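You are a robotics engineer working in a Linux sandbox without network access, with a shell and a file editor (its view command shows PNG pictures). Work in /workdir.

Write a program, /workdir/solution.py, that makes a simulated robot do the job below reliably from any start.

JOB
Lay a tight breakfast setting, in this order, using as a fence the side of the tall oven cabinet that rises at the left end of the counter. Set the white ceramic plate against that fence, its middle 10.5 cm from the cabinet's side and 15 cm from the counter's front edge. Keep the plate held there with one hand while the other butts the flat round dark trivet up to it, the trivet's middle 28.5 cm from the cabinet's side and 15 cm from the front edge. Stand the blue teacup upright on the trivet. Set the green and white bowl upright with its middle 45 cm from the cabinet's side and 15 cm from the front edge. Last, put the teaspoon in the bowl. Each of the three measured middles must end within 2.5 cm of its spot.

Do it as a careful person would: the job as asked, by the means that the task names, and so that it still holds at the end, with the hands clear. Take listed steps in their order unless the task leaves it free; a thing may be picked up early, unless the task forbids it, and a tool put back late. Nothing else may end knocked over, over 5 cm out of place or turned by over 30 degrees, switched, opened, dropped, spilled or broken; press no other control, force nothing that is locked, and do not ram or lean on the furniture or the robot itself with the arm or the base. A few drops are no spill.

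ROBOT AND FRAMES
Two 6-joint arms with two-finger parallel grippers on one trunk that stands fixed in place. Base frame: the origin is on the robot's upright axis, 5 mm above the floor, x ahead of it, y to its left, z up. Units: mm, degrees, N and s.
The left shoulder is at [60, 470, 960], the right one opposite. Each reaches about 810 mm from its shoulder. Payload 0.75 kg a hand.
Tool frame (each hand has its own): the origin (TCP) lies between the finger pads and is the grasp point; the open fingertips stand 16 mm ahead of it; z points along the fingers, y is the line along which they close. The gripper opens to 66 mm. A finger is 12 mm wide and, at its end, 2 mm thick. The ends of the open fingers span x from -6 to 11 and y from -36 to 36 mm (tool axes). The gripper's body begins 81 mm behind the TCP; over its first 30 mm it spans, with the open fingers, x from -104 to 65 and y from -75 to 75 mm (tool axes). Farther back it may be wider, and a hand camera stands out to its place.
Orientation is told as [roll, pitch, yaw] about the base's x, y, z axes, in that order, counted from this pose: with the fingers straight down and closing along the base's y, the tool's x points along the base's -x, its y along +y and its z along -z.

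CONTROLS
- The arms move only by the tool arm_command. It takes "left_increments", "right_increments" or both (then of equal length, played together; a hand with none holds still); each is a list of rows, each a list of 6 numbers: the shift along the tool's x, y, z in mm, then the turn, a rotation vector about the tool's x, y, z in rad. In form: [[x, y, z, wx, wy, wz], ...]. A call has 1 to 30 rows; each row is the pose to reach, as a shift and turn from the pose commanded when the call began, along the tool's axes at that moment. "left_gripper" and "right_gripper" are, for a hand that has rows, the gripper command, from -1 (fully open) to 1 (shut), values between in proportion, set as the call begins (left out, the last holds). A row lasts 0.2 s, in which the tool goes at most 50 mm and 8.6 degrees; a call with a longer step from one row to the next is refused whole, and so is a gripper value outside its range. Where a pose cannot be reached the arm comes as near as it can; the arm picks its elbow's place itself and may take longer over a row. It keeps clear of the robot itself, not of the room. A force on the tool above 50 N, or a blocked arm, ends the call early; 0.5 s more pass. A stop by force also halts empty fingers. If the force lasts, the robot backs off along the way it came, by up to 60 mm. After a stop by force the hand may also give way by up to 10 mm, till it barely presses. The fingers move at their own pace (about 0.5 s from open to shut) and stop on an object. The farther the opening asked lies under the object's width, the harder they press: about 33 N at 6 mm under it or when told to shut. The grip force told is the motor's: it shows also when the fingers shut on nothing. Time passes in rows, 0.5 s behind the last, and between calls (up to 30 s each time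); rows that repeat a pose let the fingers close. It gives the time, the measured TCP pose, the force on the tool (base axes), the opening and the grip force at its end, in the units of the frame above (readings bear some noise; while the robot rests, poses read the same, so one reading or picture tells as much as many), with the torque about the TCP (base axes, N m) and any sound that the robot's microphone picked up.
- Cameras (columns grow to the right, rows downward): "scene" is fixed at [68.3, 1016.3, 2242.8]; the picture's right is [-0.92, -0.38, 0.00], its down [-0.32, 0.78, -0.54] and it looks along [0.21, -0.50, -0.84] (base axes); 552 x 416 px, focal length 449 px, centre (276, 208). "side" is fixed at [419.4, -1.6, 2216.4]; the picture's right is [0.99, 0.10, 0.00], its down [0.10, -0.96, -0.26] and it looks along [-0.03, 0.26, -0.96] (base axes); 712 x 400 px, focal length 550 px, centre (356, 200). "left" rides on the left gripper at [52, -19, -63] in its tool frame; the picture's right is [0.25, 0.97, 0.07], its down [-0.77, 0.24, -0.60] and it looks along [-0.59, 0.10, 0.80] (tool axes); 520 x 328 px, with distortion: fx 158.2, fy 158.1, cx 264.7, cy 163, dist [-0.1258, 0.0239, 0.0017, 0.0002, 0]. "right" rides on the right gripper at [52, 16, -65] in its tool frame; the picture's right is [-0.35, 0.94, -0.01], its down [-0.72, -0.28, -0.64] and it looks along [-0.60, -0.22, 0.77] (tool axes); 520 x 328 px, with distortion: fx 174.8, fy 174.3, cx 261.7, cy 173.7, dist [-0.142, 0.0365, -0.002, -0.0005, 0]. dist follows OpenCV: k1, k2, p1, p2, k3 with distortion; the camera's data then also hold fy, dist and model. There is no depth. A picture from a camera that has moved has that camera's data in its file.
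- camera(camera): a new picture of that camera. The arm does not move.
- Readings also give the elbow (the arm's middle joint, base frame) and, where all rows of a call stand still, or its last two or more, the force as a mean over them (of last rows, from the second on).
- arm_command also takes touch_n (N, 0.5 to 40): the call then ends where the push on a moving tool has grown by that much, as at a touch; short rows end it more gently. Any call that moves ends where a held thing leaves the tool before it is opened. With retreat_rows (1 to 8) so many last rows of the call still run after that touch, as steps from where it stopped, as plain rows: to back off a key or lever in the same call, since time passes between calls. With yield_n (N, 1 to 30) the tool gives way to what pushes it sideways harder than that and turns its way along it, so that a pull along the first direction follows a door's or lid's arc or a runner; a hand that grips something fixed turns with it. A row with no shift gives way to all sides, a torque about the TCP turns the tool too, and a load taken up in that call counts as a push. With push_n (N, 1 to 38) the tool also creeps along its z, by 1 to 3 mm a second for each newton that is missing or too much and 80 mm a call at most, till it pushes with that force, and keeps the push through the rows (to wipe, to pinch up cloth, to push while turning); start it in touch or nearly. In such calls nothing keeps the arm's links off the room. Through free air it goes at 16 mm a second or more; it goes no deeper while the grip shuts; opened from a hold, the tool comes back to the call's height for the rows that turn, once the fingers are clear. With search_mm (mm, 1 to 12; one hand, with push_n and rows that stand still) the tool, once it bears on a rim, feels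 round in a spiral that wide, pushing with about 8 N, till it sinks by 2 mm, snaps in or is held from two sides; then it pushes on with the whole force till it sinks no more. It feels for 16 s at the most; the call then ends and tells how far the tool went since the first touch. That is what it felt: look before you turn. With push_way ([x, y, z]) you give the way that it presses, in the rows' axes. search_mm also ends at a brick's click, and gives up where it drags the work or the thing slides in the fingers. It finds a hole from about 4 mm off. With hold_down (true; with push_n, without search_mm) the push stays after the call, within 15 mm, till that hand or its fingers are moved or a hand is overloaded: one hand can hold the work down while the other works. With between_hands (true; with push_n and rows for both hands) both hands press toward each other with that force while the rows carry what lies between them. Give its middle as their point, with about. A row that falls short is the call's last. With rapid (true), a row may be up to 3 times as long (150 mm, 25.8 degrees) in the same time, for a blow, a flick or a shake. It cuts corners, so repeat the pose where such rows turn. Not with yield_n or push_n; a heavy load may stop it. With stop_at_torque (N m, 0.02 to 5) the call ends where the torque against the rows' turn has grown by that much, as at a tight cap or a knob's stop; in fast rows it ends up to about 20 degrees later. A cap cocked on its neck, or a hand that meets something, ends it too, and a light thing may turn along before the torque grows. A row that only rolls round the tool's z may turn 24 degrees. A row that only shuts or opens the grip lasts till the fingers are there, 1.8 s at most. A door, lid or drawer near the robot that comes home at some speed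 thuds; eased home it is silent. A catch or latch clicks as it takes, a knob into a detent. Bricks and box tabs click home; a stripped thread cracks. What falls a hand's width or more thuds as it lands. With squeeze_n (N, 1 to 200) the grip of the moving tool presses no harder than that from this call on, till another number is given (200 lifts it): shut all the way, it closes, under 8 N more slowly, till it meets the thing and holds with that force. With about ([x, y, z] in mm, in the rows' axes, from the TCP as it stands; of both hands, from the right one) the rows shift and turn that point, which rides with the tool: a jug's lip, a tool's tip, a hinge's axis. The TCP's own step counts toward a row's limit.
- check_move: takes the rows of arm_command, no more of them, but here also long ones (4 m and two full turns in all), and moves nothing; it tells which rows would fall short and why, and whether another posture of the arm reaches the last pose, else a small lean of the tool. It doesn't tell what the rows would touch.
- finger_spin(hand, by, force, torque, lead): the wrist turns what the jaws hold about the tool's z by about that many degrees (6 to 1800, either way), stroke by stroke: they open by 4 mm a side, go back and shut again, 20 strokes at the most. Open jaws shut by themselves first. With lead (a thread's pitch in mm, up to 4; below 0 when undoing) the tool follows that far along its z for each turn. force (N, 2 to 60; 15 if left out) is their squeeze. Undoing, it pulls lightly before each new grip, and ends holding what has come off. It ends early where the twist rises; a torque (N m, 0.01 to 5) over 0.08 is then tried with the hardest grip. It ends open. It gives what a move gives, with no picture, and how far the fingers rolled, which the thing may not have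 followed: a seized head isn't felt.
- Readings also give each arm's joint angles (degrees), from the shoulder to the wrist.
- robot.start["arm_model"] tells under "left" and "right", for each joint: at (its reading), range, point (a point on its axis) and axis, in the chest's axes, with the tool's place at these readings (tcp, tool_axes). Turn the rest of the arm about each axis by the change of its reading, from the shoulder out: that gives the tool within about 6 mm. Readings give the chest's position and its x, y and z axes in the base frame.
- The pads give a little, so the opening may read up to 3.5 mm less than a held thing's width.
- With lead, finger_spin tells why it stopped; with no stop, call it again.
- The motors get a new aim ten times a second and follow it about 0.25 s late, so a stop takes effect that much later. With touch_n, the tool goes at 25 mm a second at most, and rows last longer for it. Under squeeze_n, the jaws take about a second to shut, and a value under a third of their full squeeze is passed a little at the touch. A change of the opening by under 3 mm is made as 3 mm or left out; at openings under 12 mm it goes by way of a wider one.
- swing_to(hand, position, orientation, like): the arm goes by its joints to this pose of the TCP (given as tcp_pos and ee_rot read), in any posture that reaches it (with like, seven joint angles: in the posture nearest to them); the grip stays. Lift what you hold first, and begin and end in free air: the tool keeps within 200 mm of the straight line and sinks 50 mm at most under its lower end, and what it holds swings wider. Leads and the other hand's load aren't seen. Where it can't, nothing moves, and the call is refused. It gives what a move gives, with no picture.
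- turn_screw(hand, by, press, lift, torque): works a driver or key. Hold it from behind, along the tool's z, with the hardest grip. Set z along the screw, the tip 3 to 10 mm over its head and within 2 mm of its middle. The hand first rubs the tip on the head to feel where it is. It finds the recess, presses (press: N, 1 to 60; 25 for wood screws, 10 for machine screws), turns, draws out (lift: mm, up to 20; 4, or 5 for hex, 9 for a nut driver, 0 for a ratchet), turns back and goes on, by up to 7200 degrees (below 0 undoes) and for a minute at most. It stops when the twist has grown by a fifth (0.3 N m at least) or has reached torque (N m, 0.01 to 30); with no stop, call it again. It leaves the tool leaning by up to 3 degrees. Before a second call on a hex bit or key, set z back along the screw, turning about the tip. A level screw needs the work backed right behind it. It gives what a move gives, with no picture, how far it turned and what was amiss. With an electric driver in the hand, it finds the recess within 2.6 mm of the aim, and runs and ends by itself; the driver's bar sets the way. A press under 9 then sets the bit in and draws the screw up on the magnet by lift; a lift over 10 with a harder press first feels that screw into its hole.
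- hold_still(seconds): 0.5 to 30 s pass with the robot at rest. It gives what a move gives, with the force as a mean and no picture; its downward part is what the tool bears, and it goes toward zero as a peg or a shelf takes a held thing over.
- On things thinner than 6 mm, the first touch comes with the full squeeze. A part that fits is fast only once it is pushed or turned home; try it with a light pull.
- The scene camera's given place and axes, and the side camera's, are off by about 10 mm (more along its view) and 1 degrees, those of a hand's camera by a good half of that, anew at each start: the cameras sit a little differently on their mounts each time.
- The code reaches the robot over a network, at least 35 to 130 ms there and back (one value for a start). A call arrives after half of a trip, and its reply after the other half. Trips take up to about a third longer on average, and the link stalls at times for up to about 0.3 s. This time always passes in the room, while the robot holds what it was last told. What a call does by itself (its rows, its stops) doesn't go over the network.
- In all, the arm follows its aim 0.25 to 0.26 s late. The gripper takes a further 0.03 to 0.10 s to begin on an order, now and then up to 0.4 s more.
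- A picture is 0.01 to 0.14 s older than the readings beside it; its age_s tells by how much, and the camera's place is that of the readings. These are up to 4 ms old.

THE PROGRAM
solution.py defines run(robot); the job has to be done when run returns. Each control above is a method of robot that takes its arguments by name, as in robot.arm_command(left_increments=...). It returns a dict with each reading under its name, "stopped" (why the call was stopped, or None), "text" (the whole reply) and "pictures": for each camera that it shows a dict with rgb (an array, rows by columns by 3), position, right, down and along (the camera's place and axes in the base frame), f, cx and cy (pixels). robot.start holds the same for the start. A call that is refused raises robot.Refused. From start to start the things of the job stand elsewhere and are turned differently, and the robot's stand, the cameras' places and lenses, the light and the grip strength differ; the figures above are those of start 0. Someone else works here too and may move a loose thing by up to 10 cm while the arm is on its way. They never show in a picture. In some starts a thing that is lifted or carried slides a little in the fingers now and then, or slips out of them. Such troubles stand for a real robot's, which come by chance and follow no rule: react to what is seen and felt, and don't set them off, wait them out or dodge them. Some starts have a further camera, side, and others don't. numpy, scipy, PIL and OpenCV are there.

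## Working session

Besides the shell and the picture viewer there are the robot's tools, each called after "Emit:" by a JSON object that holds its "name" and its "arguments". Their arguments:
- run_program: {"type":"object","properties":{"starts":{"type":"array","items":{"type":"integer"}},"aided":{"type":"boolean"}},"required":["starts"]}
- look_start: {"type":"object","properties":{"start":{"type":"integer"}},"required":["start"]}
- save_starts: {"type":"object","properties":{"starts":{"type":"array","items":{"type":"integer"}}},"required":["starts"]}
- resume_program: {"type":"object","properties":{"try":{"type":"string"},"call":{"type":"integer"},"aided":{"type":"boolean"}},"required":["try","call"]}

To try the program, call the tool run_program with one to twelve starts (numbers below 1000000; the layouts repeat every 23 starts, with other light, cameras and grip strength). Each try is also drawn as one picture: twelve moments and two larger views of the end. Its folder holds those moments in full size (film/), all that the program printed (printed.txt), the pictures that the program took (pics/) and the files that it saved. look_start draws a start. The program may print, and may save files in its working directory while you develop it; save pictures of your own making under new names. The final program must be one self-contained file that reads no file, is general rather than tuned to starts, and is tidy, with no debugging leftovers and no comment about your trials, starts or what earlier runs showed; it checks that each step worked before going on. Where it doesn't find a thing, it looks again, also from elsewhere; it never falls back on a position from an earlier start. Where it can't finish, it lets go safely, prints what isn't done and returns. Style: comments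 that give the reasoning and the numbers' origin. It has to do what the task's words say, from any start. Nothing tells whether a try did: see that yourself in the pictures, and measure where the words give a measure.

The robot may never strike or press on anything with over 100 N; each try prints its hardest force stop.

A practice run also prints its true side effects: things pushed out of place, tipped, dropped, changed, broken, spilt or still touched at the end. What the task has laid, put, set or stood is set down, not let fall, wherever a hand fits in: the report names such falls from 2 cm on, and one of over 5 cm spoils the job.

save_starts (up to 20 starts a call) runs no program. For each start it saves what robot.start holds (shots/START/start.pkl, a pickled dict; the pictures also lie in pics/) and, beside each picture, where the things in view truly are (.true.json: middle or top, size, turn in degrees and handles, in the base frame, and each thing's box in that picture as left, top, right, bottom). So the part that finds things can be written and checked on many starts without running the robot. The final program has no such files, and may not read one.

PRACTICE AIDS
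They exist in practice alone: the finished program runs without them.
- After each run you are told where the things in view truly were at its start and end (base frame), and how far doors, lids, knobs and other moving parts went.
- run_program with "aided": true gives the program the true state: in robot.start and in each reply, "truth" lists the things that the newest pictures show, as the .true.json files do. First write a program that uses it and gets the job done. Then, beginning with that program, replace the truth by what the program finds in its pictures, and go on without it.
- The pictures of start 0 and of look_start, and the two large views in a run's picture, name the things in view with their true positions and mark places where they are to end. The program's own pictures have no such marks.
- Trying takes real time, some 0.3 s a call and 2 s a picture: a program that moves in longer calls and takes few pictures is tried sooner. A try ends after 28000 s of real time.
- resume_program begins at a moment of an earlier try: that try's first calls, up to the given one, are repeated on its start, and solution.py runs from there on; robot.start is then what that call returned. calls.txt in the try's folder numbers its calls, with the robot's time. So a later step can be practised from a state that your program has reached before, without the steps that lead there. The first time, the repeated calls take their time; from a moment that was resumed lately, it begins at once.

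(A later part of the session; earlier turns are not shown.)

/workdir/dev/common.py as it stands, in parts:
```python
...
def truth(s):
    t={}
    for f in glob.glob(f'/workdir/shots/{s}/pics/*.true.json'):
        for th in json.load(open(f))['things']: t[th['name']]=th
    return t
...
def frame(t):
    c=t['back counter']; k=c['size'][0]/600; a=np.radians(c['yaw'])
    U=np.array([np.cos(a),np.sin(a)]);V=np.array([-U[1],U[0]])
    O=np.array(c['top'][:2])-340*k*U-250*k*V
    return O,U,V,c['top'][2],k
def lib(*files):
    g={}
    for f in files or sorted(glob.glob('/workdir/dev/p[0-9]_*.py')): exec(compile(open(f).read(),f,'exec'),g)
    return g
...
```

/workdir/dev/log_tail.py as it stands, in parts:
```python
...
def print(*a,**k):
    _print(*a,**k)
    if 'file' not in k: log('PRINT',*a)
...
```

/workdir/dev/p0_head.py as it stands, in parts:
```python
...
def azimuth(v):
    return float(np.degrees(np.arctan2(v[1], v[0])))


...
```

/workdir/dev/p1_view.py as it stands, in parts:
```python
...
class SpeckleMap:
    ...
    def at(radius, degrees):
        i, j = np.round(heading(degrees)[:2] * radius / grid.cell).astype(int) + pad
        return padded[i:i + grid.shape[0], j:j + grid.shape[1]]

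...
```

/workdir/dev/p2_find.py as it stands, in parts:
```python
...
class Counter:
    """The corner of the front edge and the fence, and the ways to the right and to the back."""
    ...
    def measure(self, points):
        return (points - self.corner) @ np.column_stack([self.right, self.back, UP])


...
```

```bash
cd /workdir/dev && cat p6_job.py; cat log_tail.py mk.sh sum.sh
```

```text
# The job's measures: from the cabinet's side and from the front edge.
SPOTS = {"plate": (105, 150), "trivet": (285, 150), "bowl": (450, 150)}
# How near its target a thing must be seen, in the job's order. Of the 25 mm that the job allows,
# the rest is left to errors of measurement; cup and spoon need only be well on and in.
NEAR_ENOUGH = {"plate": 16, "trivet": 17, "cup": 25, "bowl": 14, "spoon": 50}
# The openings with which the fingers go round each thing, and free it again.
OPENINGS = {"plate": 26, "trivet": WIDE_OPEN, "cup": 32, "bowl": 36, "spoon": 30}


def on_fingertips(place, axes):
    """The tool pose that stands the fingertips' lower corner on a place."""
    return pose(place - 16 * axes[:, 2] + 6 * abs(axes[2, 0]) * UP, axes)


def carried(tool, origin, target, spin):
    """Where the tool ends if what it holds goes from origin to target, turned by the matrix spin."""
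    return pose(target + spin @ (tool[:3, 3] - origin), spin @ tool[:3, :3])


class Job:
    def __init__(self, robot):
        self.left, self.right = self.arms = Arm(robot, "left"), Arm(robot, "right")
        self.scene = Scene(robot, self.arms)
        self.things = self.scene.things
        self.engaged = {}  # for each hand that is down at a thing, that thing's name
        self.holder = None  # the hand that is holding the plate against the fence
        self.shortfalls = set()

    def free_arms(self):
        return [arm for arm in self.arms if arm not in self.engaged and arm.mount_error is not None]

    def target(self, name):
        if name == "cup":
            return self.things["trivet"].place + self.things["trivet"].height * UP
        return self.things["bowl"].place if name == "spoon" else self.scene.counter.at(*SPOTS[name])

    def undone(self):
        """The things from the first one on that was not last seen in its place."""
        return list(itertools.dropwhile(
            lambda name: name in self.things and apart(self.things[name].place, self.target(name)) < NEAR_ENOUGH[name],
            NEAR_ENOUGH))

    def see(self, name, near, arm):
        return self.scene.seek(name, near, self.free_arms(), self.scene.look(arm))

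    def close_in(self, name, plan):
        """Bring a hand up to a thing, looking on the way; gives the plan's (arm, start, end)."""
        thing = self.things.get(name) or self.scene.seek(name, None, self.free_arms())
        hovering = None
        for _ in range(4):
            choice = plan(thing)
            if choice is None:
                self.scene.seek(name, thing.place, self.free_arms())
                raise Setback(f"no hand can get at the {name}")
            arm, start, end = choice
            hover, planned = arm.eased(backed_off(start, 90)), thing
            if arm is hovering and np.linalg.norm(difference(hover, arm.tool)) < 30:
                break
            self.scene.bring(arm, hover, self.free_arms())
            thing, hovering = self.see(name, thing.place, arm), arm
        if thing.lies_like(planned):
            arm.grip(OPENINGS[name])
            arm.settle(arm.eased(backed_off(start, 45)))
            thing = self.scene.find(name, self.scene.look(arm), thing.place)
        if thing is None or not thing.lies_like(planned):
            raise Setback(f"the {name} is no longer seen where it was")
        self.engaged[arm] = name
        return arm, shifted(start, thing.place - planned.place), end

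    def take_hold(self, arm, tool):
        arm.press(tool, 9)
        arm.grip(0, squeeze=32)
        self.check_hold(arm)

    def check_hold(self, arm):
        if not 0.8 < arm.opening < 20:
            raise Setback(f"the {self.engaged[arm]} is not between the fingers")

    def let_go(self, arm):
        """Open and draw back: along the fingers from under the plate's rim, else more upward."""
        name = self.engaged.pop(arm)
        self.holder = None if arm is self.holder else self.holder
        arm.grip(OPENINGS[name])
        arm.move(arm.eased(shifted(backed_off(arm.tool, 30), 18 * UP * (name != "plate"))), 12)
        arm.move(arm.eased(backed_off(arm.tool, 70)))
        arm.grip(WIDE_OPEN)

    def plan_plate(self, plate):
        """Pinch the front rim, one finger under it: that leaves the plate's right side free."""
        starts, slide = [], self.target("plate") - plate.place
        for aside, tilt, roll in itertools.product((0, 15, -15, 30), (45, 40), (-90, 90)):
            toward = azimuth(self.scene.counter.back) + aside
            rim = plate.place - plate.radius * heading(toward) + (plate.height - 2) * UP
            starts.append((abs(aside) / 3 + 45 - tilt, backed_off(pose(rim, attitude(toward, tilt, roll)), 5)))
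        return self.scene.planner("plate").choose([self.left], starts, lambda tool: [(0, shifted(tool, slide))])

    def set_plate(self):
        """Slide the plate up to the fence, and keep hold of it there."""
        arm, held, _ = self.close_in("plate", self.plan_plate)
        self.take_hold(arm, held)
        plate = self.things["plate"]
        for gap, pace in ((20, 14), (-4, 5)):  # stop short, measure, then press lightly on the fence
            place = self.scene.counter.at(plate.radius + gap, SPOTS["plate"][1])
            start, held = held, shifted(held, place - plate.place)
            arm.stroke(held, pace, start)
            self.check_hold(arm)
            plate = self.see("plate", place, arm)
        self.holder = arm

    def plan_trivet(self, trivet):
        """Push its edge with both open fingertips, between which it can't stray.

        If there is no room behind it, a short push at an angle comes first.
        """
        plate, planner = self.things["plate"], self.scene.planner("trivet")
        butted = plate.place + unit(self.target("trivet") - plate.place) * (plate.radius + trivet.radius + EXTRA)
        detours = [trivet.place + 50 * heading(azimuth(butted - trivet.place) + angle) for angle in (40, -40, 75, -75)]
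        behind = np.sqrt(trivet.radius ** 2 - (WIDE_OPEN / 2) ** 2) + 5

        def pushing(place, gap, roll):
            for aside, tilt in itertools.product((0, 9, -9, 18, -18), range(-25, 56, 5)):
                toward = azimuth(goal - trivet.place) + aside
                tips = place - (behind + gap) * heading(toward)
                yield abs(aside) / 4 + abs(tilt) / 5, on_fingertips(tips, attitude(toward, tilt, roll))

        def ends(start):
            unrolled = start[:3, 1] @ np.cross(UP, goal - trivet.place) > 0
            return pushing(goal, 0, 0 if unrolled else 180)

        for goal in [butted] + [place for place in detours if planner.has_room(place)]:
            starts = [*pushing(trivet.place, 9, 0), *pushing(trivet.place, 9, 180)]
            choice = planner.choose(self.free_arms(), starts, ends)
            if choice or goal is butted and not planner.choose(self.free_arms(), pushing(goal, 0, 0), ends):
                return choice
        return None

    def butt_trivet(self):
        if not self.holder and not self.shortfalls:
            self.set_plate()
        trivet = self.things.get("trivet") or self.scene.seek("trivet", None, self.free_arms())
        if self.holder and self.plan_trivet(trivet) is None:
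            self.shortfalls.add("holding the plate while the trivet was butted up to it: "
                                "only the hand that held the plate can reach there")
            self.let_go(self.left)
        arm, start, end = self.close_in("trivet", self.plan_trivet)
        way = unit(flat(end[:3, 3] - start[:3, 3]))
        start, end = shifted(start, -5 * UP), shifted(end, -5 * UP)  # so the tips stay on the counter
        arm.press(start, 9)
        arm.press(end, 12, start)
        arm.stroke(arm.eased(shifted(arm.tool, 12 * (UP - way))), 10)
        self.let_go(arm)
        views = self.scene.look(arm)
        self.scene.seek("trivet", self.scene.on_counter(end[:3, 3] + 70 * way), self.free_arms(), views)
        self.scene.find("plate", views, self.things["plate"].place)

    def plan_vessel(self, name, thing):
        """Pinch the wall, one finger inside. The hand leans as the wall does, and may tip along it.

        If no hand reaches both the thing and its target, the plan ends on a free place between.
        """
        wall = {"cup": 6, "bowl": 20}[name]  # degrees from upright
        planner, target, starts = self.scene.planner(name), self.target(name), []
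        for around, tip, more in itertools.product(range(0, 360, 10), range(-60, 61, 5), (0, 12)):
            out = heading(around)
            if (thing.handle is None or out @ thing.handle < 0.6) and (abs(tip) > 30 or not more):
                rim = thing.place + (thing.radius - 2 - abs(tip) / 15) * out + thing.height * UP
                for roll in (90, -90):
                    axes = attitude(around + 180, wall + more, roll) @ turn([0, 1, 0], tip)
                    starts.append(((tip / 13) ** 2 + 2 * more, backed_off(pose(rim, axes), -5)))
        stops = [(0, target)] + [(100 + apart(place, target) / 5, place) for place in planner.free_places()
                                 if apart(place, target) < 220 and apart(place, thing.place) > 60]

        def ends(tool):
            for (dislike, place), yaw in itertools.product(stops, range(-90, 91, 15)):
                yield dislike + abs(yaw) / 10, carried(tool, thing.place, place, turn(UP, yaw))

        return planner.choose(self.free_arms(), starts, ends)

    def plan_spoon(self, spoon):
        """Pinch the handle; lay the head on the bowl's floor and the handle on its rim.

        A far spoon takes a leaning grip, which may not fit into the bowl. Then the plan ends on
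        the counter instead, near enough for an upright grip.
        """
        bowl, planner, starts = self.things["bowl"], self.scene.planner("spoon"), []
        for toward, tilt, side, along in itertools.product(range(0, 360, 20), range(0, 56, 5), (1, -1), (8, 28)):
            z = attitude(toward, tilt)[:, 2]
            y = side * unit(np.cross(z, spoon.handle))
            if tilt or not toward:
                tool = on_fingertips(spoon.place + along * spoon.handle, np.column_stack([np.cross(y, z), y, z]))
                starts.append((tilt / 4 + 40 * abs(y[2]) + along / 8, tool))
        head = spoon.place - spoon.radius * spoon.handle + 8 * UP
        stops = [place for place in planner.free_places()
                 if apart(place, bowl.place) < 260 and apart(place, spoon.place) > 60]

        def ends(tool):
            for yaw, slope in itertools.product(range(-180, 180, 15), (32, 26)):
                out = turn(UP, yaw) @ spoon.handle
                spin = turn(np.cross(out, UP), slope) @ turn(UP, yaw)
                rim = bowl.place + (bowl.radius - 2) * out + (bowl.height + 9) * UP
                chord = 2 * (bowl.radius - 4) * np.cos(np.radians(slope))
                yield abs(yaw) / 30 + (32 - slope) / 2, carried(tool, head, rim - chord * spin @ spoon.handle, spin)
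            for place in stops:
                yield 60 + self.scene.counter.measure(place)[1] / 10, shifted(tool, place - spoon.place)

        return planner.choose(self.free_arms(), starts, ends)

    def carry(self, name):
        """Pick up the cup, the bowl or the spoon, and set it down where the plan ends."""
        plan = self.plan_spoon if name == "spoon" else lambda thing: self.plan_vessel(name, thing)
        arm, start, end = self.close_in(name, plan)
        self.take_hold(arm, shifted(start, -4 * UP * (name == "spoon")))  # that one is pinched off the counter
        # It goes no higher than it must, so that it can't fall far: just over what it is bound for.
        base = {"cup": "trivet", "spoon": "bowl"}.get(name) if end[2, 3] > start[2, 3] + 1 else None
        lift = {None: 16, "trivet": 24, "bowl": self.things["bowl"].height + 45}[base]
        over_start, over_end = (arm.eased(shifted(tool, (start[2, 3] + lift - tool[2, 3]) * UP)) for tool in (start, end))
        arm.settle(over_start, 12)
        self.check_hold(arm)
        arm.settle(over_end, 20)
        if base:
            planned = self.things[base]
            if not (self.scene.find(base, self.scene.look(arm), planned.place) or planned).lies_like(planned):
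                arm.settle(over_start, 20)
                end = start
        self.check_hold(arm)
        arm.press(shifted(end, -3 * UP), 9)
        self.let_go(arm)
        self.see(name, apply(end @ np.linalg.inv(start), self.things[name].place), arm)

    def inspect(self):
        """Look at the whole setting once more."""
        views = self.scene.look_at(self.target("trivet"), self.free_arms())
        for name in NEAR_ENOUGH:
            self.scene.seek(name, self.things[name].place, self.free_arms(), views)

    def recover(self):
        """Take off any hand that a setback left at a thing, and see where that thing is now."""
        for arm, name in list(self.engaged.items()):
            if arm is not self.holder:
                near = self.scene.on_counter(arm.tool[:3, 3])
                self.let_go(arm)
                self.see(name, near, arm)

    def step(self, name):
        if self.holder and name != "trivet":
            self.let_go(self.holder)
        if name == "plate":
            self.set_plate()
        elif name == "trivet":
            self.butt_trivet()
        else:
            self.carry(name)

    def work(self):
        """Always take the first step whose thing isn't seen in its place."""
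        self.scene.survey()
        for _ in range(18):  # five steps, and a dozen to spare for detours and setbacks
            try:
                self.recover()
                if not self.undone():
                    self.inspect()
                if not self.undone():
                    return
                self.step(self.undone()[0])
            except Setback as setback:
                print(f"Setback: {setback}.")

    def stand_clear(self):
        for arm in (self.right, self.left):
            if arm in self.engaged:
                self.let_go(arm)
            self.scene.park(arm)


def run(robot):
    job = Job(robot)
    for part in (job.work, job.stand_clear):
        try:
            part()
        except (Setback, Trouble, robot.Refused) as problem:
            print(f"Giving up: {problem}.")
    missing = sorted(job.shortfalls) + [f"putting the {name} in its place" for name in job.undone()]
    print("Not done: " + "; ".join(missing) + "." if missing else "The setting is laid.")


EXTRA = 2


import pickle, time, traceback
np.set_printoptions(precision=1,suppress=True,linewidth=220)
LOG=open('log.txt','w');REC=[];TRUTH={};NAMES={'plate':'side plate','trivet':'round trivet','cup':'teacup','bowl':'cereal bowl','spoon':'teaspoon'}
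def log(*a,**k): print(*a,**k,file=LOG,flush=True)
def tframe():
    c=TRUTH['back counter']; k=c['size'][0]/600; U=heading(c['yaw']);V=np.cross(UP,U)
    return Counter(np.array(c['top'])-340*k*U-250*k*V,U,V)
def tr(n):
    t=TRUTH.get(NAMES[n])
    if not t: return ''
    C=tframe();c=np.array(t['centre'],float)
    if n=='cup': c=c-13*unit(flat(np.array(t['handles'][0])-c))
    return f"TRUE {C.measure(c)[:2].round()} z{np.array(t['foot_top_z'])-C.corner[2]} tilt {t['tilt']} yaw {t['yaw']}"
class Spy:
    def __init__(s,r):
        s.r=r;s.start=r.start;s.Refused=r.Refused;s.n=0;s.upd(r.start)
        if globals().get('NOSIDE') and int(r.start['left_tcp_pos'][2]*10)%2:log('PRINT noside'); s.start['pictures'].pop('side',None)
    def upd(s,r):
        t=r.get('truth')
        if t:
            for x in (t['things'] if isinstance(t,dict) else t): TRUTH[x['name']]=x
        if 'left_tcp_pos' in r: s.last=r
        return r
    def __getattr__(s,n):
        def f(**k): s.n+=1;return s.upd(getattr(s.r,n)(**k))
        return f
def wrap(cls,name,after):
    f=getattr(cls,name)
    def g(self,*a,**k):
        try: r=f(self,*a,**k)
        except Exception as e: log('  !!',name,repr(e)[:300]);raise
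        after(self,r,*a,**k);return r
    setattr(cls,name,g)
SC=[];JOB=[]
wrap(Job,'__init__',lambda s,r,*a:JOB.append(s))
def uvh(T): return (SC[0].counter.measure(T[:3,3]) if SC and SC[0].counter else T[:3,3]).round()
wrap(Scene,'__init__',lambda s,r,*a:SC.append(s))
wrap(Arm,'stroke',lambda s,r,goal,*a,**k:log(f'   #{s.robot.n} mv',s.name[0],uvh(goal),'miss',difference(s.tool,goal),'J',np.round(s.robot.last[s.name+'_joint angles']).astype(int),'o',s.opening))
wrap(Arm,'grip',lambda s,r,*a,**k:log(f'   #{s.robot.n} grip',s.name[0],a,k,s.opening,uvh(s.tool)))
wrap(SpeckleMap,'locate',lambda s,r,v:log('  locate',v.name,v.count,v.error))
def _found(s,r,name,views,near=None,reach=125,lifted=0.):
    t=DEBUG['found'];log('  find',name,'OK' if r else 'NO',f'{t.score:.2f} r{t.radius}',s.counter.measure(t.place).round(),'' if t.handle is None else round(azimuth(t.handle)),tr(name),*['HELD '+tr(n) for n in JOB[0].engaged.values() if n in('cup','spoon')])
    REC.append(dict(name=name,views=[v.__dict__ for v in views],near=near,reach=reach,lifted=lifted,z=s.map.z,counter=s.counter.__dict__,truth=dict(TRUTH),found=t.__dict__))
wrap(Scene,'find',_found)
wrap(Planner,'choose',lambda s,r,*a,**k:log('  plan',f"{DEBUG['cost']:.0f}",*((r[0].name,*[(uvh(p),r[0].split(p)[3:].round()) for p in r[1:]]) if r else ())))
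_print=print
def print(*a,**k):
    _print(*a,**k)
    if 'file' not in k: log('PRINT',*a)
_run=run
def run(robot):
    t0=time.process_time()
    try: _run(Spy(robot))
    except Exception: log(traceback.format_exc());raise
    finally:
        log('cpu',time.process_time()-t0,*[n+' '+tr(n) for n in NAMES],sep='\n')
        for r in REC:
            for v in r['views']: v['rgb']=v['rgb'].astype(np.uint8)
        pickle.dump(REC,open('rec.pkl','wb'))
        if SC: cv2.imwrite('bare.png',(SC[0].map.bare*200+SC[0].vacated*55).astype(np.uint8)[::-1,::-1])
cd /workdir/dev; cat p[0-9]_*.py log_tail.py > ../solution.py; [ -n "$1" ] && echo "NOSIDE=1" >> ../solution.py; python3 -m py_compile ../solution.py
cd /workdir/runs; for d in $1_*; do echo "== $d"; grep -h "PRINT\|Error" $d/log.txt | cut -c7-110 | uniq -c; tail -6 $d/log.txt | sed 's/TRUE//; s/ yaw.*//' | tr -s ' ' | tr '\n' '|'; echo; done; date
```

```bash
cd /workdir/dev && cat common.py && cat t21.py && cat t29.py && cat t30.py; ls ../runs | tail -20
```

```text
import pickle, json, glob, numpy as np, cv2
def load(s): return pickle.load(open(f'/workdir/shots/{s}/start.pkl','rb'))
def truth(s):
    t={}
    for f in glob.glob(f'/workdir/shots/{s}/pics/*.true.json'):
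        for th in json.load(open(f))['things']: t[th['name']]=th
    return t
def sheet(ims, cols, name, scale=1):
    h=max(i.shape[0] for i in ims); w=max(i.shape[1] for i in ims)
    rows=(len(ims)+cols-1)//cols
    S=np.zeros((rows*h,cols*w,3),np.uint8)
    for k,i in enumerate(ims):
        if i.ndim==2: i=np.dstack([i]*3)
        S[k//cols*h:k//cols*h+i.shape[0],k%cols*w:k%cols*w+i.shape[1]]=i
    if scale!=1: S=cv2.resize(S,None,fx=scale,fy=scale,interpolation=cv2.INTER_AREA if scale<1 else cv2.INTER_CUBIC)
    cv2.imwrite(name,S[:,:,::-1])
def frame(t):
    c=t['back counter']; k=c['size'][0]/600; a=np.radians(c['yaw'])
    U=np.array([np.cos(a),np.sin(a)]);V=np.array([-U[1],U[0]])
    O=np.array(c['top'][:2])-340*k*U-250*k*V
    return O,U,V,c['top'][2],k
def lib(*files):
    g={}
    for f in files or sorted(glob.glob('/workdir/dev/p[0-9]_*.py')): exec(compile(open(f).read(),f,'exec'),g)
    return g
def surveys():
    for f in sorted(glob.glob('/workdir/runs/00[67]_*/log.pkl')):
        s=int(f.split('start')[1].split('/')[0]);yield s,pickle.load(open(f,'rb'))
np.set_printoptions(precision=1,suppress=True,linewidth=200)
def mkviews(G,L):
    R=G['Rotation']
    def mk(c,p,r): return G['View'](c,p,G['pose'](r[c+'_tcp_pos'],R.from_euler('xyz',r[c+'_ee_rot'],degrees=True).as_matrix()@G['FINGERS_DOWN']) if c in('left','right') else None)
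    vs=[mk(c,p,r) for tag,c,p,r in L]
    for h in('left','right'):
        e=G['mount_error']([v for v in vs if v.name==h])
        for v in vs:
            if v.name==h and e is not None: v.mount=G['shifted'](v.mount,e);v.correct(v.error)
    return [v for v,l in list(zip(vs,L))[4:] if l[0]=='look' or not v.on_hand]
def regviews(G):
    reg={s:(z,p) for s,z,p in pickle.load(open('/workdir/dev/reg.pkl','rb'))}
    for s,L in surveys():
        z,P=reg[s];views=mkviews(G,L)
        for v,(p,w) in zip(views,P): v.correct(p);v.white=w
        yield s,z,views
def show(v,P):
    c,seen=v.colours(P);return (np.clip(np.exp(c)-12,0,255)*seen[...,None]).astype(np.uint8)
def recs(G,d):
    R=pickle.load(open(f'/workdir/runs/{d}/rec.pkl','rb'))
    for r in R:
        vs=[]
        for x in r['views']:
            v=G['View'].__new__(G['View']);v.__dict__.update(x);v.rgb=v.rgb.astype(np.float32);vs.append(v)
        r['views']=vs;r['counter']=G['Counter'](**r['counter'])
    return R
from common import *
import time,sys,types
G=lib();globals().update(G)
def fake(s,err=0):
    t=truth(s);t={**truth(s+23 if s<17 else s),**t};O,U,V,z,k=frame(t)
    job=Job(types.SimpleNamespace(start=load(s)));S=job.scene;S.counter=Counter(np.r_[O,z],np.r_[U,0],np.r_[V,0]);S.map.z=z
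    rng=np.random.default_rng(s)
    for a in S.arms:a.mount_error=0;a.error=err*rng.normal(size=6)*[3,3,3,2.5,2.5,2.5]
    P=lambda n:np.r_[t[n]['centre'][:2],z];h=unit(flat(np.array(t['teacup']['handles'][0])-P('teacup')))
    S.things.update(plate=Thing(P('side plate'),99,20,1),trivet=Thing(P('round trivet'),75,9,1),cup=Thing(P('teacup')-13*h,42,62,1,h),bowl=Thing(P('cereal bowl'),t['cereal bowl']['size'][0]/2-1,t['cereal bowl']['size'][2],1),spoon=Thing(P('teaspoon'),t['teaspoon']['size'][0]/2,14,1,-heading(t['teaspoon']['yaw'])))
    uv=S.counter.measure(AHEAD.points(z));S.map.bare=(uv[...,1]<440)&(uv[...,0]<1000)
    for n in('honey jar','canister','tissue box','lid'):
        if n in t:S.map.bare&=np.hypot(AHEAD.x-P(n)[0],AHEAD.y-P(n)[1])>t[n]['size'][0]/2+5
    return job
def desc(c):
    if not c: return 'NONE'
    a,s,e=c;f=lambda T:f"{np.degrees(np.arccos(-T[2,2])):.0f}/{a.split(T)[6]-a.joints(T)[0]:.0f}"
    return f"{a.name[0]} c{DEBUG['cost']:.0f} {f(s)}>{f(e)}"
if __name__=='__main__':
  for s in range(23):
    t0=time.time();j=fake(s,int(sys.argv[1]));T=j.things;out=[desc(j.plan_plate(T['plate']))]
    T['plate'].place=j.scene.counter.at(97,150);j.engaged[j.left]='plate';c=j.plan_trivet(T['trivet']);j.engaged.clear()
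    out.append(desc(c or j.plan_trivet(T['trivet'])));T['trivet'].place=j.scene.counter.at(274,150)
    for n in('cup','bowl','spoon'):
        o=''
        for k in range(3):
            c=j.plan_spoon(T[n]) if n=='spoon' else j.plan_vessel(n,T[n]);o+=desc(c)+' '
            if not c: break
            T[n].place=apply(c[2]@np.linalg.inv(c[1]),T[n].place)
            if apart(T[n].place,j.target(n))<NEAR_ENOUGH[n]: break
            o+=str(j.scene.counter.measure(T[n].place)[:2].round())
        out.append(o);T[n].place=j.target(n)
    print(s,*out,f'{time.time()-t0:.0f}s',sep=' | ')
from common import *
import sys
G=lib();globals().update(G)
for d in sorted(glob.glob(f'/workdir/runs/{sys.argv[1]}_*')):
    R=recs(G,d.split('/')[-1])
    if not R: continue
    r=R[0];O,U,V,z,k=frame(r['truth']);print(d[-11:],f"dz {r['z']-z:.0f}",(r['counter'].corner[:2]-O).round(),*[f"{v.name[:2]}{v.error.round().astype(int)}".replace('  ',' ') for v in r['views']])
from common import *
import sys
G=lib();globals().update(G)
src=open('p1_view.py').read()
src=src[src.index('def mount_error'):src.index('def on_level')].replace("    return fit.x if","    DEBUG['tips']=tips\n    return fit.x if").replace("    fingers = sorted","    DEBUG['light']=light\n    fingers = sorted")
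exec(src,G);ims=[]
for d in sorted(glob.glob('/workdir/runs/01[45]_*')):
  s=int(d.split('start')[1]);st=load(s)
  for h in('right','left'):
    a=Arm(type('R',(),dict(start=st)),h);vs=[];o=[]
    for f in sorted(glob.glob(f'{d}/pics/*_{h}.png'))[1:12]:
        p=dict(st['pictures'][h]);p['rgb']=cv2.imread(f)[:,:,::-1];vs.append(View(h,p,a.read))
        e=G['mount_error'](vs)
        if len(vs) in(2,3,4): o.append(e)
        if 0 and s in(18,4,15) and h=='right':
            for im in(vs[1].rgb,np.dstack([G['DEBUG']['light']*200]*3)):
                im=im.clip(0,255).astype(np.uint8).copy()
                for t in G['DEBUG']['tips']: cv2.circle(im,tuple(vs[0].project(apply(a.read,t))[0].round().astype(int).tolist()),3,(255,0,0),1)
                ims.append(im)
    print(s,h,*o)

010_start1
010_start7
011_start0
012_start0
012_start1
012_start7
013_start10
013_start7
014_start1
014_start12
014_start16
014_start2
015_start12
015_start15
015_start18
015_start3
015_start4
015_start5
015_start7
015_start8
```

```bash
cd /workdir/dev && cat > t32.py <<'E'
from common import *
G=lib();globals().update(G)
for s in range(40):
    t=truth(s)
    if 'back counter' not in t: continue
    O,U,V,z,k=frame(t);C=Counter(np.r_[O,z],np.r_[U,0],np.r_[V,0])
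    sh=np.array([60,-470,960.])
    tr=t.get('round trivet')
    e=C.at(276+75,150); 
    p=np.r_[tr['centre'][:2],z] if tr else np.zeros(3)
    print(s,s%23,'goal edge',e.round(),'dist',round(np.linalg.norm(e-sh)),'| nearest edge at goal',round(np.linalg.norm(C.at(276,150)-sh)-75),'| trivet start edge',round(np.linalg.norm(p-sh)-75),C.measure(p).round(),'yaw',round(azimuth(V)))
E
python3 t32.py
```

```text
0 0 goal edge [415. 486. 925.] dist 1021 | nearest edge at goal 1014 | trivet start edge 795 [496. 101.   0.] yaw 6
1 1 goal edge [515.  63. 921.] dist 702 | nearest edge at goal 685 | trivet start edge 494 [488. 100.   0.] yaw 1
2 2 goal edge [471.  20. 912.] dist 642 | nearest edge at goal 625 | trivet start edge 434 [487. 100.   0.] yaw 1
3 3 goal edge [458. -15. 907.] dist 607 | nearest edge at goal 594 | trivet start edge 394 [489. 100.   0.] yaw -5
4 4 goal edge [496.  13. 908.] dist 652 | nearest edge at goal 629 | trivet start edge 454 [488. 101.   0.] yaw 6
5 5 goal edge [420. 513. 924.] dist 1047 | nearest edge at goal 1040 | trivet start edge 816 [501. 102.   0.] yaw 5
6 6 goal edge [450. 135. 913.] dist 721 | nearest edge at goal 714 | trivet start edge 502 [488. 100.   0.] yaw -6
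7 7 goal edge [487. 129. 920.] dist 737 | nearest edge at goal 724 | trivet start edge 513 [512. 113.   0.] yaw 0
8 8 goal edge [543.  46. 922.] dist 708 | nearest edge at goal 695 | trivet start edge 495 [487. 100.   0.] yaw -7
9 9 goal edge [505.  64. 916.] dist 696 | nearest edge at goal 675 | trivet start edge 493 [488. 100.   0.] yaw 6
10 10 goal edge [463. -11. 893.] dist 615 | nearest edge at goal 595 | trivet start edge 416 [479.  98.   0.] yaw 3
11 11 goal edge [472.  73. 912.] dist 684 | nearest edge at goal 669 | trivet start edge 472 [487.  99.   0.] yaw 1
12 12 goal edge [ 459. -101.  920.] dist 545 | nearest edge at goal 528 | trivet start edge 307 [508.  77.   0.] yaw -6
13 13 goal edge [513.  60. 917.] dist 698 | nearest edge at goal 677 | trivet start edge 496 [486.  98.   0.] yaw 6
14 14 goal edge [469. 362. 901.] dist 929 | nearest edge at goal 921 | trivet start edge 717 [480.  99.   0.] yaw 1
15 15 goal edge [491. -15. 905.] dist 629 | nearest edge at goal 607 | trivet start edge 431 [487. 100.   0.] yaw 4
16 16 goal edge [391. 381. 929.] dist 913 | nearest edge at goal 907 | trivet start edge 686 [496. 100.   0.] yaw 4
17 17 goal edge [414. 472. 917.] dist 1007 | nearest edge at goal 999 | trivet start edge 789 [487.  99.   0.] yaw 7
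18 18 goal edge [510.  39. 908.] dist 682 | nearest edge at goal 667 | trivet start edge 471 [487. 100.   0.] yaw -4
19 19 goal edge [463.  42. 924.] dist 653 | nearest edge at goal 638 | trivet start edge 418 [535. 110.   0.] yaw 1
20 20 goal edge [517.  38. 910.] dist 685 | nearest edge at goal 671 | trivet start edge 473 [488. 100.   0.] yaw -5
21 21 goal edge [489.  47. 918.] dist 673 | nearest edge at goal 657 | trivet start edge 463 [487.  99.   0.] yaw 0
22 22 goal edge [480.   0. 898.] dist 633 | nearest edge at goal 617 | trivet start edge 428 [482.  98.   0.] yaw -1
23 0 goal edge [415. 486. 925.] dist 1021 | nearest edge at goal 1014 | trivet start edge 795 [496. 101.   0.] yaw 6
24 1 goal edge [515.  62. 921.] dist 701 | nearest edge at goal 684 | trivet start edge 494 [487. 100.   0.] yaw 1
25 2 goal edge [471.  20. 912.] dist 642 | nearest edge at goal 625 | trivet start edge 434 [487. 100.   0.] yaw 1
26 3 goal edge [458. -15. 907.] dist 607 | nearest edge at goal 594 | trivet start edge 394 [489. 100.   0.] yaw -5
27 4 goal edge [496.  13. 908.] dist 652 | nearest edge at goal 629 | trivet start edge 454 [488. 101.   0.] yaw 6
28 5 goal edge [420. 513. 924.] dist 1047 | nearest edge at goal 1040 | trivet start edge 816 [501. 102.   0.] yaw 5
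29 6 goal edge [450. 135. 913.] dist 721 | nearest edge at goal 714 | trivet start edge 502 [488. 100.   0.] yaw -6
30 7 goal edge [487. 129. 920.] dist 737 | nearest edge at goal 724 | trivet start edge 513 [512. 113.   0.] yaw 0
31 8 goal edge [543.  46. 922.] dist 708 | nearest edge at goal 695 | trivet start edge 495 [487. 100.   0.] yaw -7
32 9 goal edge [505.  64. 916.] dist 696 | nearest edge at goal 675 | trivet start edge 494 [487. 100.   0.] yaw 6
33 10 goal edge [463. -11. 893.] dist 615 | nearest edge at goal 595 | trivet start edge 416 [479.  98.   0.] yaw 3
34 11 goal edge [472.  73. 912.] dist 684 | nearest edge at goal 669 | trivet start edge 472 [487.  99.   0.] yaw 1
35 12 goal edge [ 459. -101.  920.] dist 545 | nearest edge at goal 528 | trivet start edge 307 [508.  77.   0.] yaw -6
36 13 goal edge [513.  60. 917.] dist 698 | nearest edge at goal 677 | trivet start edge 496 [486.  98.   0.] yaw 6
37 14 goal edge [469. 362. 901.] dist 929 | nearest edge at goal 921 | trivet start edge 717 [480.  99.   0.] yaw 1
38 15 goal edge [491. -15. 905.] dist 629 | nearest edge at goal 607 | trivet start edge 431 [487. 100.   0.] yaw 4
39 16 goal edge [391. 381. 929.] dist 913 | nearest edge at goal 907 | trivet start edge 686 [496. 100.   0.] yaw 4
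```

```bash
cd /workdir/runs; for s in 12 4 18; do echo == $s; grep -n "" 015_start$s/log.txt | sed -n '/plan.*right/,$p' | head -34 | cut -c1-230; done
```

```text
== 12
45:  plan 4 right (array([589.,  50.,  16.]), array([ 0., -0.,  0., 66.])) (array([343., 128.,  16.]), array([ 0., -0.,  0., 66.]))
46:  plan 4 right (array([589.,  50.,  16.]), array([ 0., -0.,  0., 66.])) (array([343., 128.,  16.]), array([ 0., -0.,  0., 66.]))
47:   #59 mv r [589.  50. 165.] miss [ 0.3 -1.3  1.1  0.1 -0.1 -0.1] J [ 27  -9   0  96   1  91 -41] o 66.0
48:   #60 mv r [589.  50. 106.] miss [-1.  -0.9  0.2 -0.1  0.3 -0.1] J [ 28  -9   0 107   1  80 -41] o 66.0
49:  locate right 153 [ 1.4 -3.7 -5.8 -1.3  0.6 -1.7]
50:  find trivet OK 0.94 r75.0 [513.  75.   0.]  TRUE [508.  77.] z[-1. 11.] tilt 0 yaw 82.0
51:  plan 2 right (array([590.,  51.,  16.]), array([ 0., -0.,  0., 67.])) (array([343., 128.,  16.]), array([ 0., -0.,  0., 67.]))
52:   #65 grip r (66.0,) {} 66.0 [594.  51. 105.]
53:   #66 mv r [590.  51.  61.] miss [-0.3  0.3 -0.2 -0.   0.3 -0. ] J [ 28  -6   0 113   1  72 -40] o 66.0
54:  locate right 201 [ 1.5 -3.4 -6.2 -1.3  0.6 -1.7]
55:  find trivet OK 0.83 r75.0 [513.  76.   0.]  TRUE [508.  77.] z[-1. 11.] tilt 0 yaw 82.0
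56:   #71 mv r [590.  52.  11.] miss [-0.3 -0.2  7.3  0.1 -0.4 -0.2] J [ 28  -4   0 119   1  63 -40] o 64.7
57:   #72 mv r [590.  52.   4.] miss [ 0.1 -0.4 14.3  0.6 -0.9  0.2] J [ 28  -4   0 119   1  63 -41] o 66.0
58:  !! stroke Setback('the right arm was stopped: stopped in row 6 (right hand): the force on the tool passed its limit at 50 N (the readings are from after the stop); the commanded pose is now the measured one')
59:PRINT Setback: the right arm was stopped: stopped in row 6 (right hand): the force on the tool passed its limit at 50 N (the readings are from after the stop); the commanded pose is now the measured one.
60:   #74 grip r (66.0,) {} 66.0 [589.  52.  18.]
61:   #75 mv r [589.  52.  66.] miss [ 0.3  0.1 -0.5  0.3 -0.4 -0.5] J [ 29  -7   0 112   0  72 -42] o 66.0
62:   #76 mv r [589.  51. 136.] miss [ 0.9  0.7  0.7  0.2 -0.5 -0.4] J [ 29  -9   0 101   0  85 -41] o 66.0
63:   #77 grip r (66.0,) {} 66.0 [588.  52. 139.]
64:  locate right 215 [ 1.7 -3.6 -5.7 -1.3  0.6 -1.8]
65:  find trivet OK 0.68 r75.0 [513.  76.   0.]  TRUE [508.  77.] z[-1. 11.] tilt 0 yaw 82.0
66:  plan 2 right (array([591.,  51.,  16.]), array([ 0., -0.,  0., 67.])) (array([343., 129.,  16.]), array([ 0., -0.,  0., 67.]))
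67:  plan 2 right (array([591.,  51.,  16.]), array([ 0., -0.,  0., 67.])) (array([343., 129.,  16.]), array([ 0., -0.,  0., 67.]))
68:   #82 mv r [591.  51. 106.] miss [-1.9 -0.3 -0.5  0.2 -0.3 -0.4] J [ 28  -9   0 107   1  80 -40] o 66.0
69:  locate right 250 [ 1.1 -3.5 -5.7 -1.3  0.6 -1.8]
70:  find trivet OK 0.96 r75.0 [513.  75.   0.]  TRUE [508.  77.] z[-1. 11.] tilt 0 yaw 82.0
71:  plan 2 right (array([591.,  50.,  16.]), array([ 0., -0.,  0., 67.])) (array([343., 128.,  16.]), array([ 0., -0.,  0., 67.]))
72:   #87 grip r (66.0,) {} 66.0 [591.  49. 105.]
73:   #88 mv r [591.  50.  61.] miss [ 1.1  0.4 -0.1  0.1  0.2 -0.8] J [ 28  -6   0 113   1  72 -40] o 66.0
74:  locate right 281 [ 1.2 -3.1 -5.9 -1.4  0.7 -1.7]
75:  find trivet OK 0.84 r78.0 [515.  75.   0.]  TRUE [508.  77.] z[-1. 11.] tilt 0 yaw 82.0
76:   #93 mv r [592.  50.  11.] miss [ 1.4 -0.1  7.7  0.4 -0.6 -1. ] J [ 28  -4   0 119   1  63 -40] o 64.9
77:   #94 mv r [592.  49.   3.] miss [ 3.8  0.1 15.3  0.7 -1.3 -0.2] J [ 28  -4   0 120   1  62 -41] o 66.0
78:  !! stroke Setback('the right arm was stopped: stopped in row 6 (right hand): the force on the tool passed its limit at 50 N (the readings are from after the stop); the commanded pose is now the measured one')
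== 4
44:  plan 14 right (array([573.,  59.,  16.]), array([ 0., -0.,  0., 66.])) (array([354., 133.,  17.]), array([25., -3.,  0., 84.]))
45:  plan 14 right (array([573.,  59.,  16.]), array([ 0., -0.,  0., 66.])) (array([354., 133.,  17.]), array([25., -3.,  0., 84.]))
46:   #56 mv r [573.  59. 165.] miss [ 4.1 -4.2  0.2  0.3  0.1 -1. ] J [ 33  19   0  65   1  94 -29] o 65.9
47:   #57 mv r [573.  59. 106.] miss [ 0.  -1.7 -4.9 -0.2  0.7 -0.6] J [ 34  19   0  77   1  83 -29] o 65.9
48:  locate right 46 [ -8.8 -17.3   8.5  -2.    0.3   2.7]
49:  find trivet OK 0.70 r78.0 [509. 102.   0.]  TRUE [488. 101.] z[-1. 11.] tilt 0 yaw -84.0
50:  plan 15 right (array([589.,  85.,  17.]), array([-10.,   1.,   0.,  85.])) (array([362., 133.,  17.]), array([30., -3.,  0., 85.]))
51:   #61 mv r [574.  89. 105.] miss [-1.   1.2 -0.   0.3  0.2  0. ] J [ 36  33   0  54  -5  98 -46] o 65.9
52:  locate right 127 [ -4.5 -18.5  13.1  -2.    0.9   2.4]
53:  find trivet OK 0.93 r78.0 [507. 101.   0.]  TRUE [488. 101.] z[-1. 11.] tilt 0 yaw -84.0
54:  plan 11 right (array([587.,  84.,  17.]), array([-10.,   1.,   0.,  84.])) (array([362., 132.,  17.]), array([30., -3.,  0., 84.]))
55:   #65 grip r (66.0,) {} 65.9 [574.  92. 110.]
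56:   #66 mv r [579.  86.  61.] miss [-0.4  2.  -9.4 -0.4  1.3  0.1] J [ 37  33   0  66  -6  88 -45] o 65.9
57:   #67 mv r [579.  86.  61.] miss [-1.7  0.2 -0.8 -0.1  0.4  0.1] J [ 37  31   0  67  -6  87 -45] o 65.9
58:  locate right 121 [ -5.  -19.2  12.   -2.2   1.    2.5]
59:  find trivet OK 0.69 r78.0 [509. 105.   0.]  TRUE [488. 101.] z[-1. 11.] tilt 0 yaw -84.0
60:   #71 mv r [589.  88.  12.] miss [-3.1  3.5 26.   1.4 -0.7  0.8] J [ 36  30   0  72  -6  81 -46] o 65.9
61:  !! stroke Setback('the right arm was stopped: stopped in row 7 (right hand): the force on the tool passed its limit at 50 N (the readings are from after the stop); the commanded pose is now the measured one')
62:PRINT Setback: the right arm was stopped: stopped in row 7 (right hand): the force on the tool passed its limit at 50 N (the readings are from after the stop); the commanded pose is now the measured one.
63:   #73 grip r (66.0,) {} 65.9 [585.  85.  39.]
64:   #74 mv r [581.  85.  86.] miss [-0.2  1.5  3.6  0.4 -0.7 -0.2] J [ 36  28   0  66  -5  88 -46] o 65.9
65:   #75 mv r [570.  85. 159.] miss [-0.1 -0.3  3.6  0.5 -0.5 -0.2] J [ 37  30   0  49  -5 103 -46] o 65.9
66:   #76 grip r (66.0,) {} 65.9 [570.  85. 163.]
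67:  locate right 171 [ -5.8 -19.   12.5  -2.1   0.7   2.4]
68:  find trivet OK 0.67 r78.0 [508. 102.   0.]  TRUE [488. 101.] z[-1. 11.] tilt 0 yaw -84.0
69:  plan 12 right (array([588.,  85.,  17.]), array([-10.,   1.,   0.,  85.])) (array([362., 133.,  17.]), array([30., -3.,  0., 85.]))
70:  plan 12 right (array([588.,  85.,  17.]), array([-10.,   1.,   0.,  85.])) (array([362., 133.,  17.]), array([30., -3.,  0., 85.]))
71:   #80 mv r [573.  89. 105.] miss [-2.2 -0.9 -3.1 -0.3  0.3  0. ] J [ 37  32   0  57  -6  96 -46] o 65.9
72:  locate right 193 [ -4.5 -18.5  12.4  -2.1   0.8   2.5]
73:  find trivet OK 0.89 r75.0 [508. 101.   0.]  TRUE [488. 101.] z[-1. 11.] tilt 0 yaw -84.0
74:  plan 11 right (array([585.,  85.,  17.]), array([-10.,   1.,   0.,  85.])) (array([355., 134.,  17.]), array([30., -3.,  0., 85.]))
75:   #84 grip r (66.0,) {} 65.9 [573.  88. 102.]
76:   #85 mv r [578.  87.  61.] miss [ 1.8  1.2 -1.1 -0.2  0.1 -0.2] J [ 37  32   0  65  -6  88 -45] o 65.9
77:  locate right 220 [ -4.3 -19.   11.2  -2.    0.9   2.6]
== 18
45:  plan 12 right (array([581.,  87.,  16.]), array([ 0., -0.,  0., 75.])) (array([357., 134.,  17.]), array([34., -9.,  0., 75.]))
46:  plan 12 right (array([581.,  87.,  16.]), array([ 0., -0.,  0., 75.])) (array([357., 134.,  17.]), array([34., -9.,  0., 75.]))
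47:   #54 mv r [581.  87. 165.] miss [ 1.6 -1.9  1.3  0.3 -0.1 -0.5] J [ 38  24   0  58  -1  96 -33] o 65.9
48:   #55 mv r [581.  87. 106.] miss [ 0.3 -0.3 -2.1 -0.3  0.6 -0.1] J [ 38  24   0  70  -1  85 -33] o 65.9
49:  locate right 171 [ -5.4 -19.5  10.4   0.6   1.5   2.8]
50:  find trivet OK 0.75 r78.0 [504. 104.   0.]  TRUE [487. 100.] z[-1. 11.] tilt 0 yaw -94.0
51:  plan 10 right (array([587.,  87.,  16.]), array([ 0., -0.,  0., 75.])) (array([364., 133.,  16.]), array([ 39., -11.,   0.,  75.]))
52:   #59 grip r (66.0,) {} 65.9 [600.  89. 101.]
53:   #60 mv r [587.  87.  61.] miss [-1.3 -1.2 -1.8 -0.2  0.7 -0. ] J [ 39  27   0  74  -1  79 -32] o 65.9
54:  locate right 156 [ -5.1 -19.1   9.6   0.4   1.6   2.7]
55:  find trivet OK 0.58 r75.0 [504. 102.   0.]  TRUE [487. 100.] z[-1. 11.] tilt 0 yaw -94.0
56:   #64 mv r [587.  85.  11.] miss [ 1.  -0.7 28.1  1.3 -1.3  0.1] J [ 39  26   0  79  -1  72 -32] o 65.9
57:  !! stroke Setback('the right arm was stopped: stopped in row 6 (right hand): the force on the tool passed its limit at 52 N (the readings are from after the stop); the commanded pose is now the measured one')
58:PRINT Setback: the right arm was stopped: stopped in row 6 (right hand): the force on the tool passed its limit at 52 N (the readings are from after the stop); the commanded pose is now the measured one.
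59:   #66 grip r (66.0,) {} 65.9 [588.  86.  40.]
60:   #67 mv r [589.  85.  88.] miss [ 1.6  1.2 -6.9 -0.4  0.3 -0.4] J [ 39  25   0  74  -1  79 -33] o 65.9
61:   #68 mv r [589.  85. 151.] miss [ 1.5 -0.6 -0.9  0.1 -0.1 -0.3] J [ 39  24   0  62  -1  92 -33] o 65.9
62:   #69 grip r (66.0,) {} 65.9 [589.  87. 150.]
63:  locate right 260 [ -6.2 -20.1  10.6   0.4   1.5   3. ]
64:  find trivet OK 0.62 r75.0 [504. 106.   0.]  TRUE [487. 100.] z[-1. 11.] tilt 0 yaw -94.0
65:  plan 11 right (array([584.,  90.,  16.]), array([ 0., -0.,  0., 75.])) (array([358., 134.,  16.]), array([ 39., -10.,   0.,  75.]))
66:  plan 11 right (array([584.,  90.,  16.]), array([ 0., -0.,  0., 75.])) (array([358., 134.,  16.]), array([ 39., -10.,   0.,  75.]))
67:   #73 mv r [584.  90. 106.] miss [-2.1 -0.8  1.  -0.1  0.  -0.3] J [ 40  27   0  65  -1  87 -32] o 65.9
68:  locate right 253 [ -5.5 -19.6  10.3   0.5   1.6   2.9]
69:  find trivet OK 0.85 r75.0 [504. 106.   0.]  TRUE [487. 100.] z[-1. 11.] tilt 0 yaw -94.0
70:  plan 10 right (array([584.,  91.,  16.]), array([ 0., -0.,  0., 75.])) (array([358., 134.,  16.]), array([ 39., -10.,   0.,  75.]))
71:   #77 grip r (66.0,) {} 65.9 [584.  89. 107.]
72:   #78 mv r [584.  91.  61.] miss [-0.5 -0.3 -0.3 -0.1  0.1 -0.3] J [ 39  28   0  72  -1  79 -32] o 65.9
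73:  locate right 300 [ -6.  -19.4   9.6   0.4   1.6   2.6]
74:  find trivet OK 0.58 r78.0 [504. 103.   0.]  TRUE [487. 100.] z[-1. 11.] tilt 0 yaw -94.0
75:   #82 mv r [584.  88.  11.] miss [ 2.5 -0.1 36.3  1.8 -1.9  0.7] J [ 39  27   0  77  -1  73 -34] o 65.9
76:  !! stroke Setback('the right arm was stopped: stopped in row 4 (right hand): the force on the tool passed its limit at 55 N (the readings are from after the stop); the commanded pose is now the measured one')
77:PRINT Setback: the right arm was stopped: stopped in row 4 (right hand): the force on the tool passed its limit at 55 N (the readings are from after the stop); the commanded pose is now the measured one.
78:   #84 grip r (66.0,) {} 65.9 [584.  90.  48.]
```

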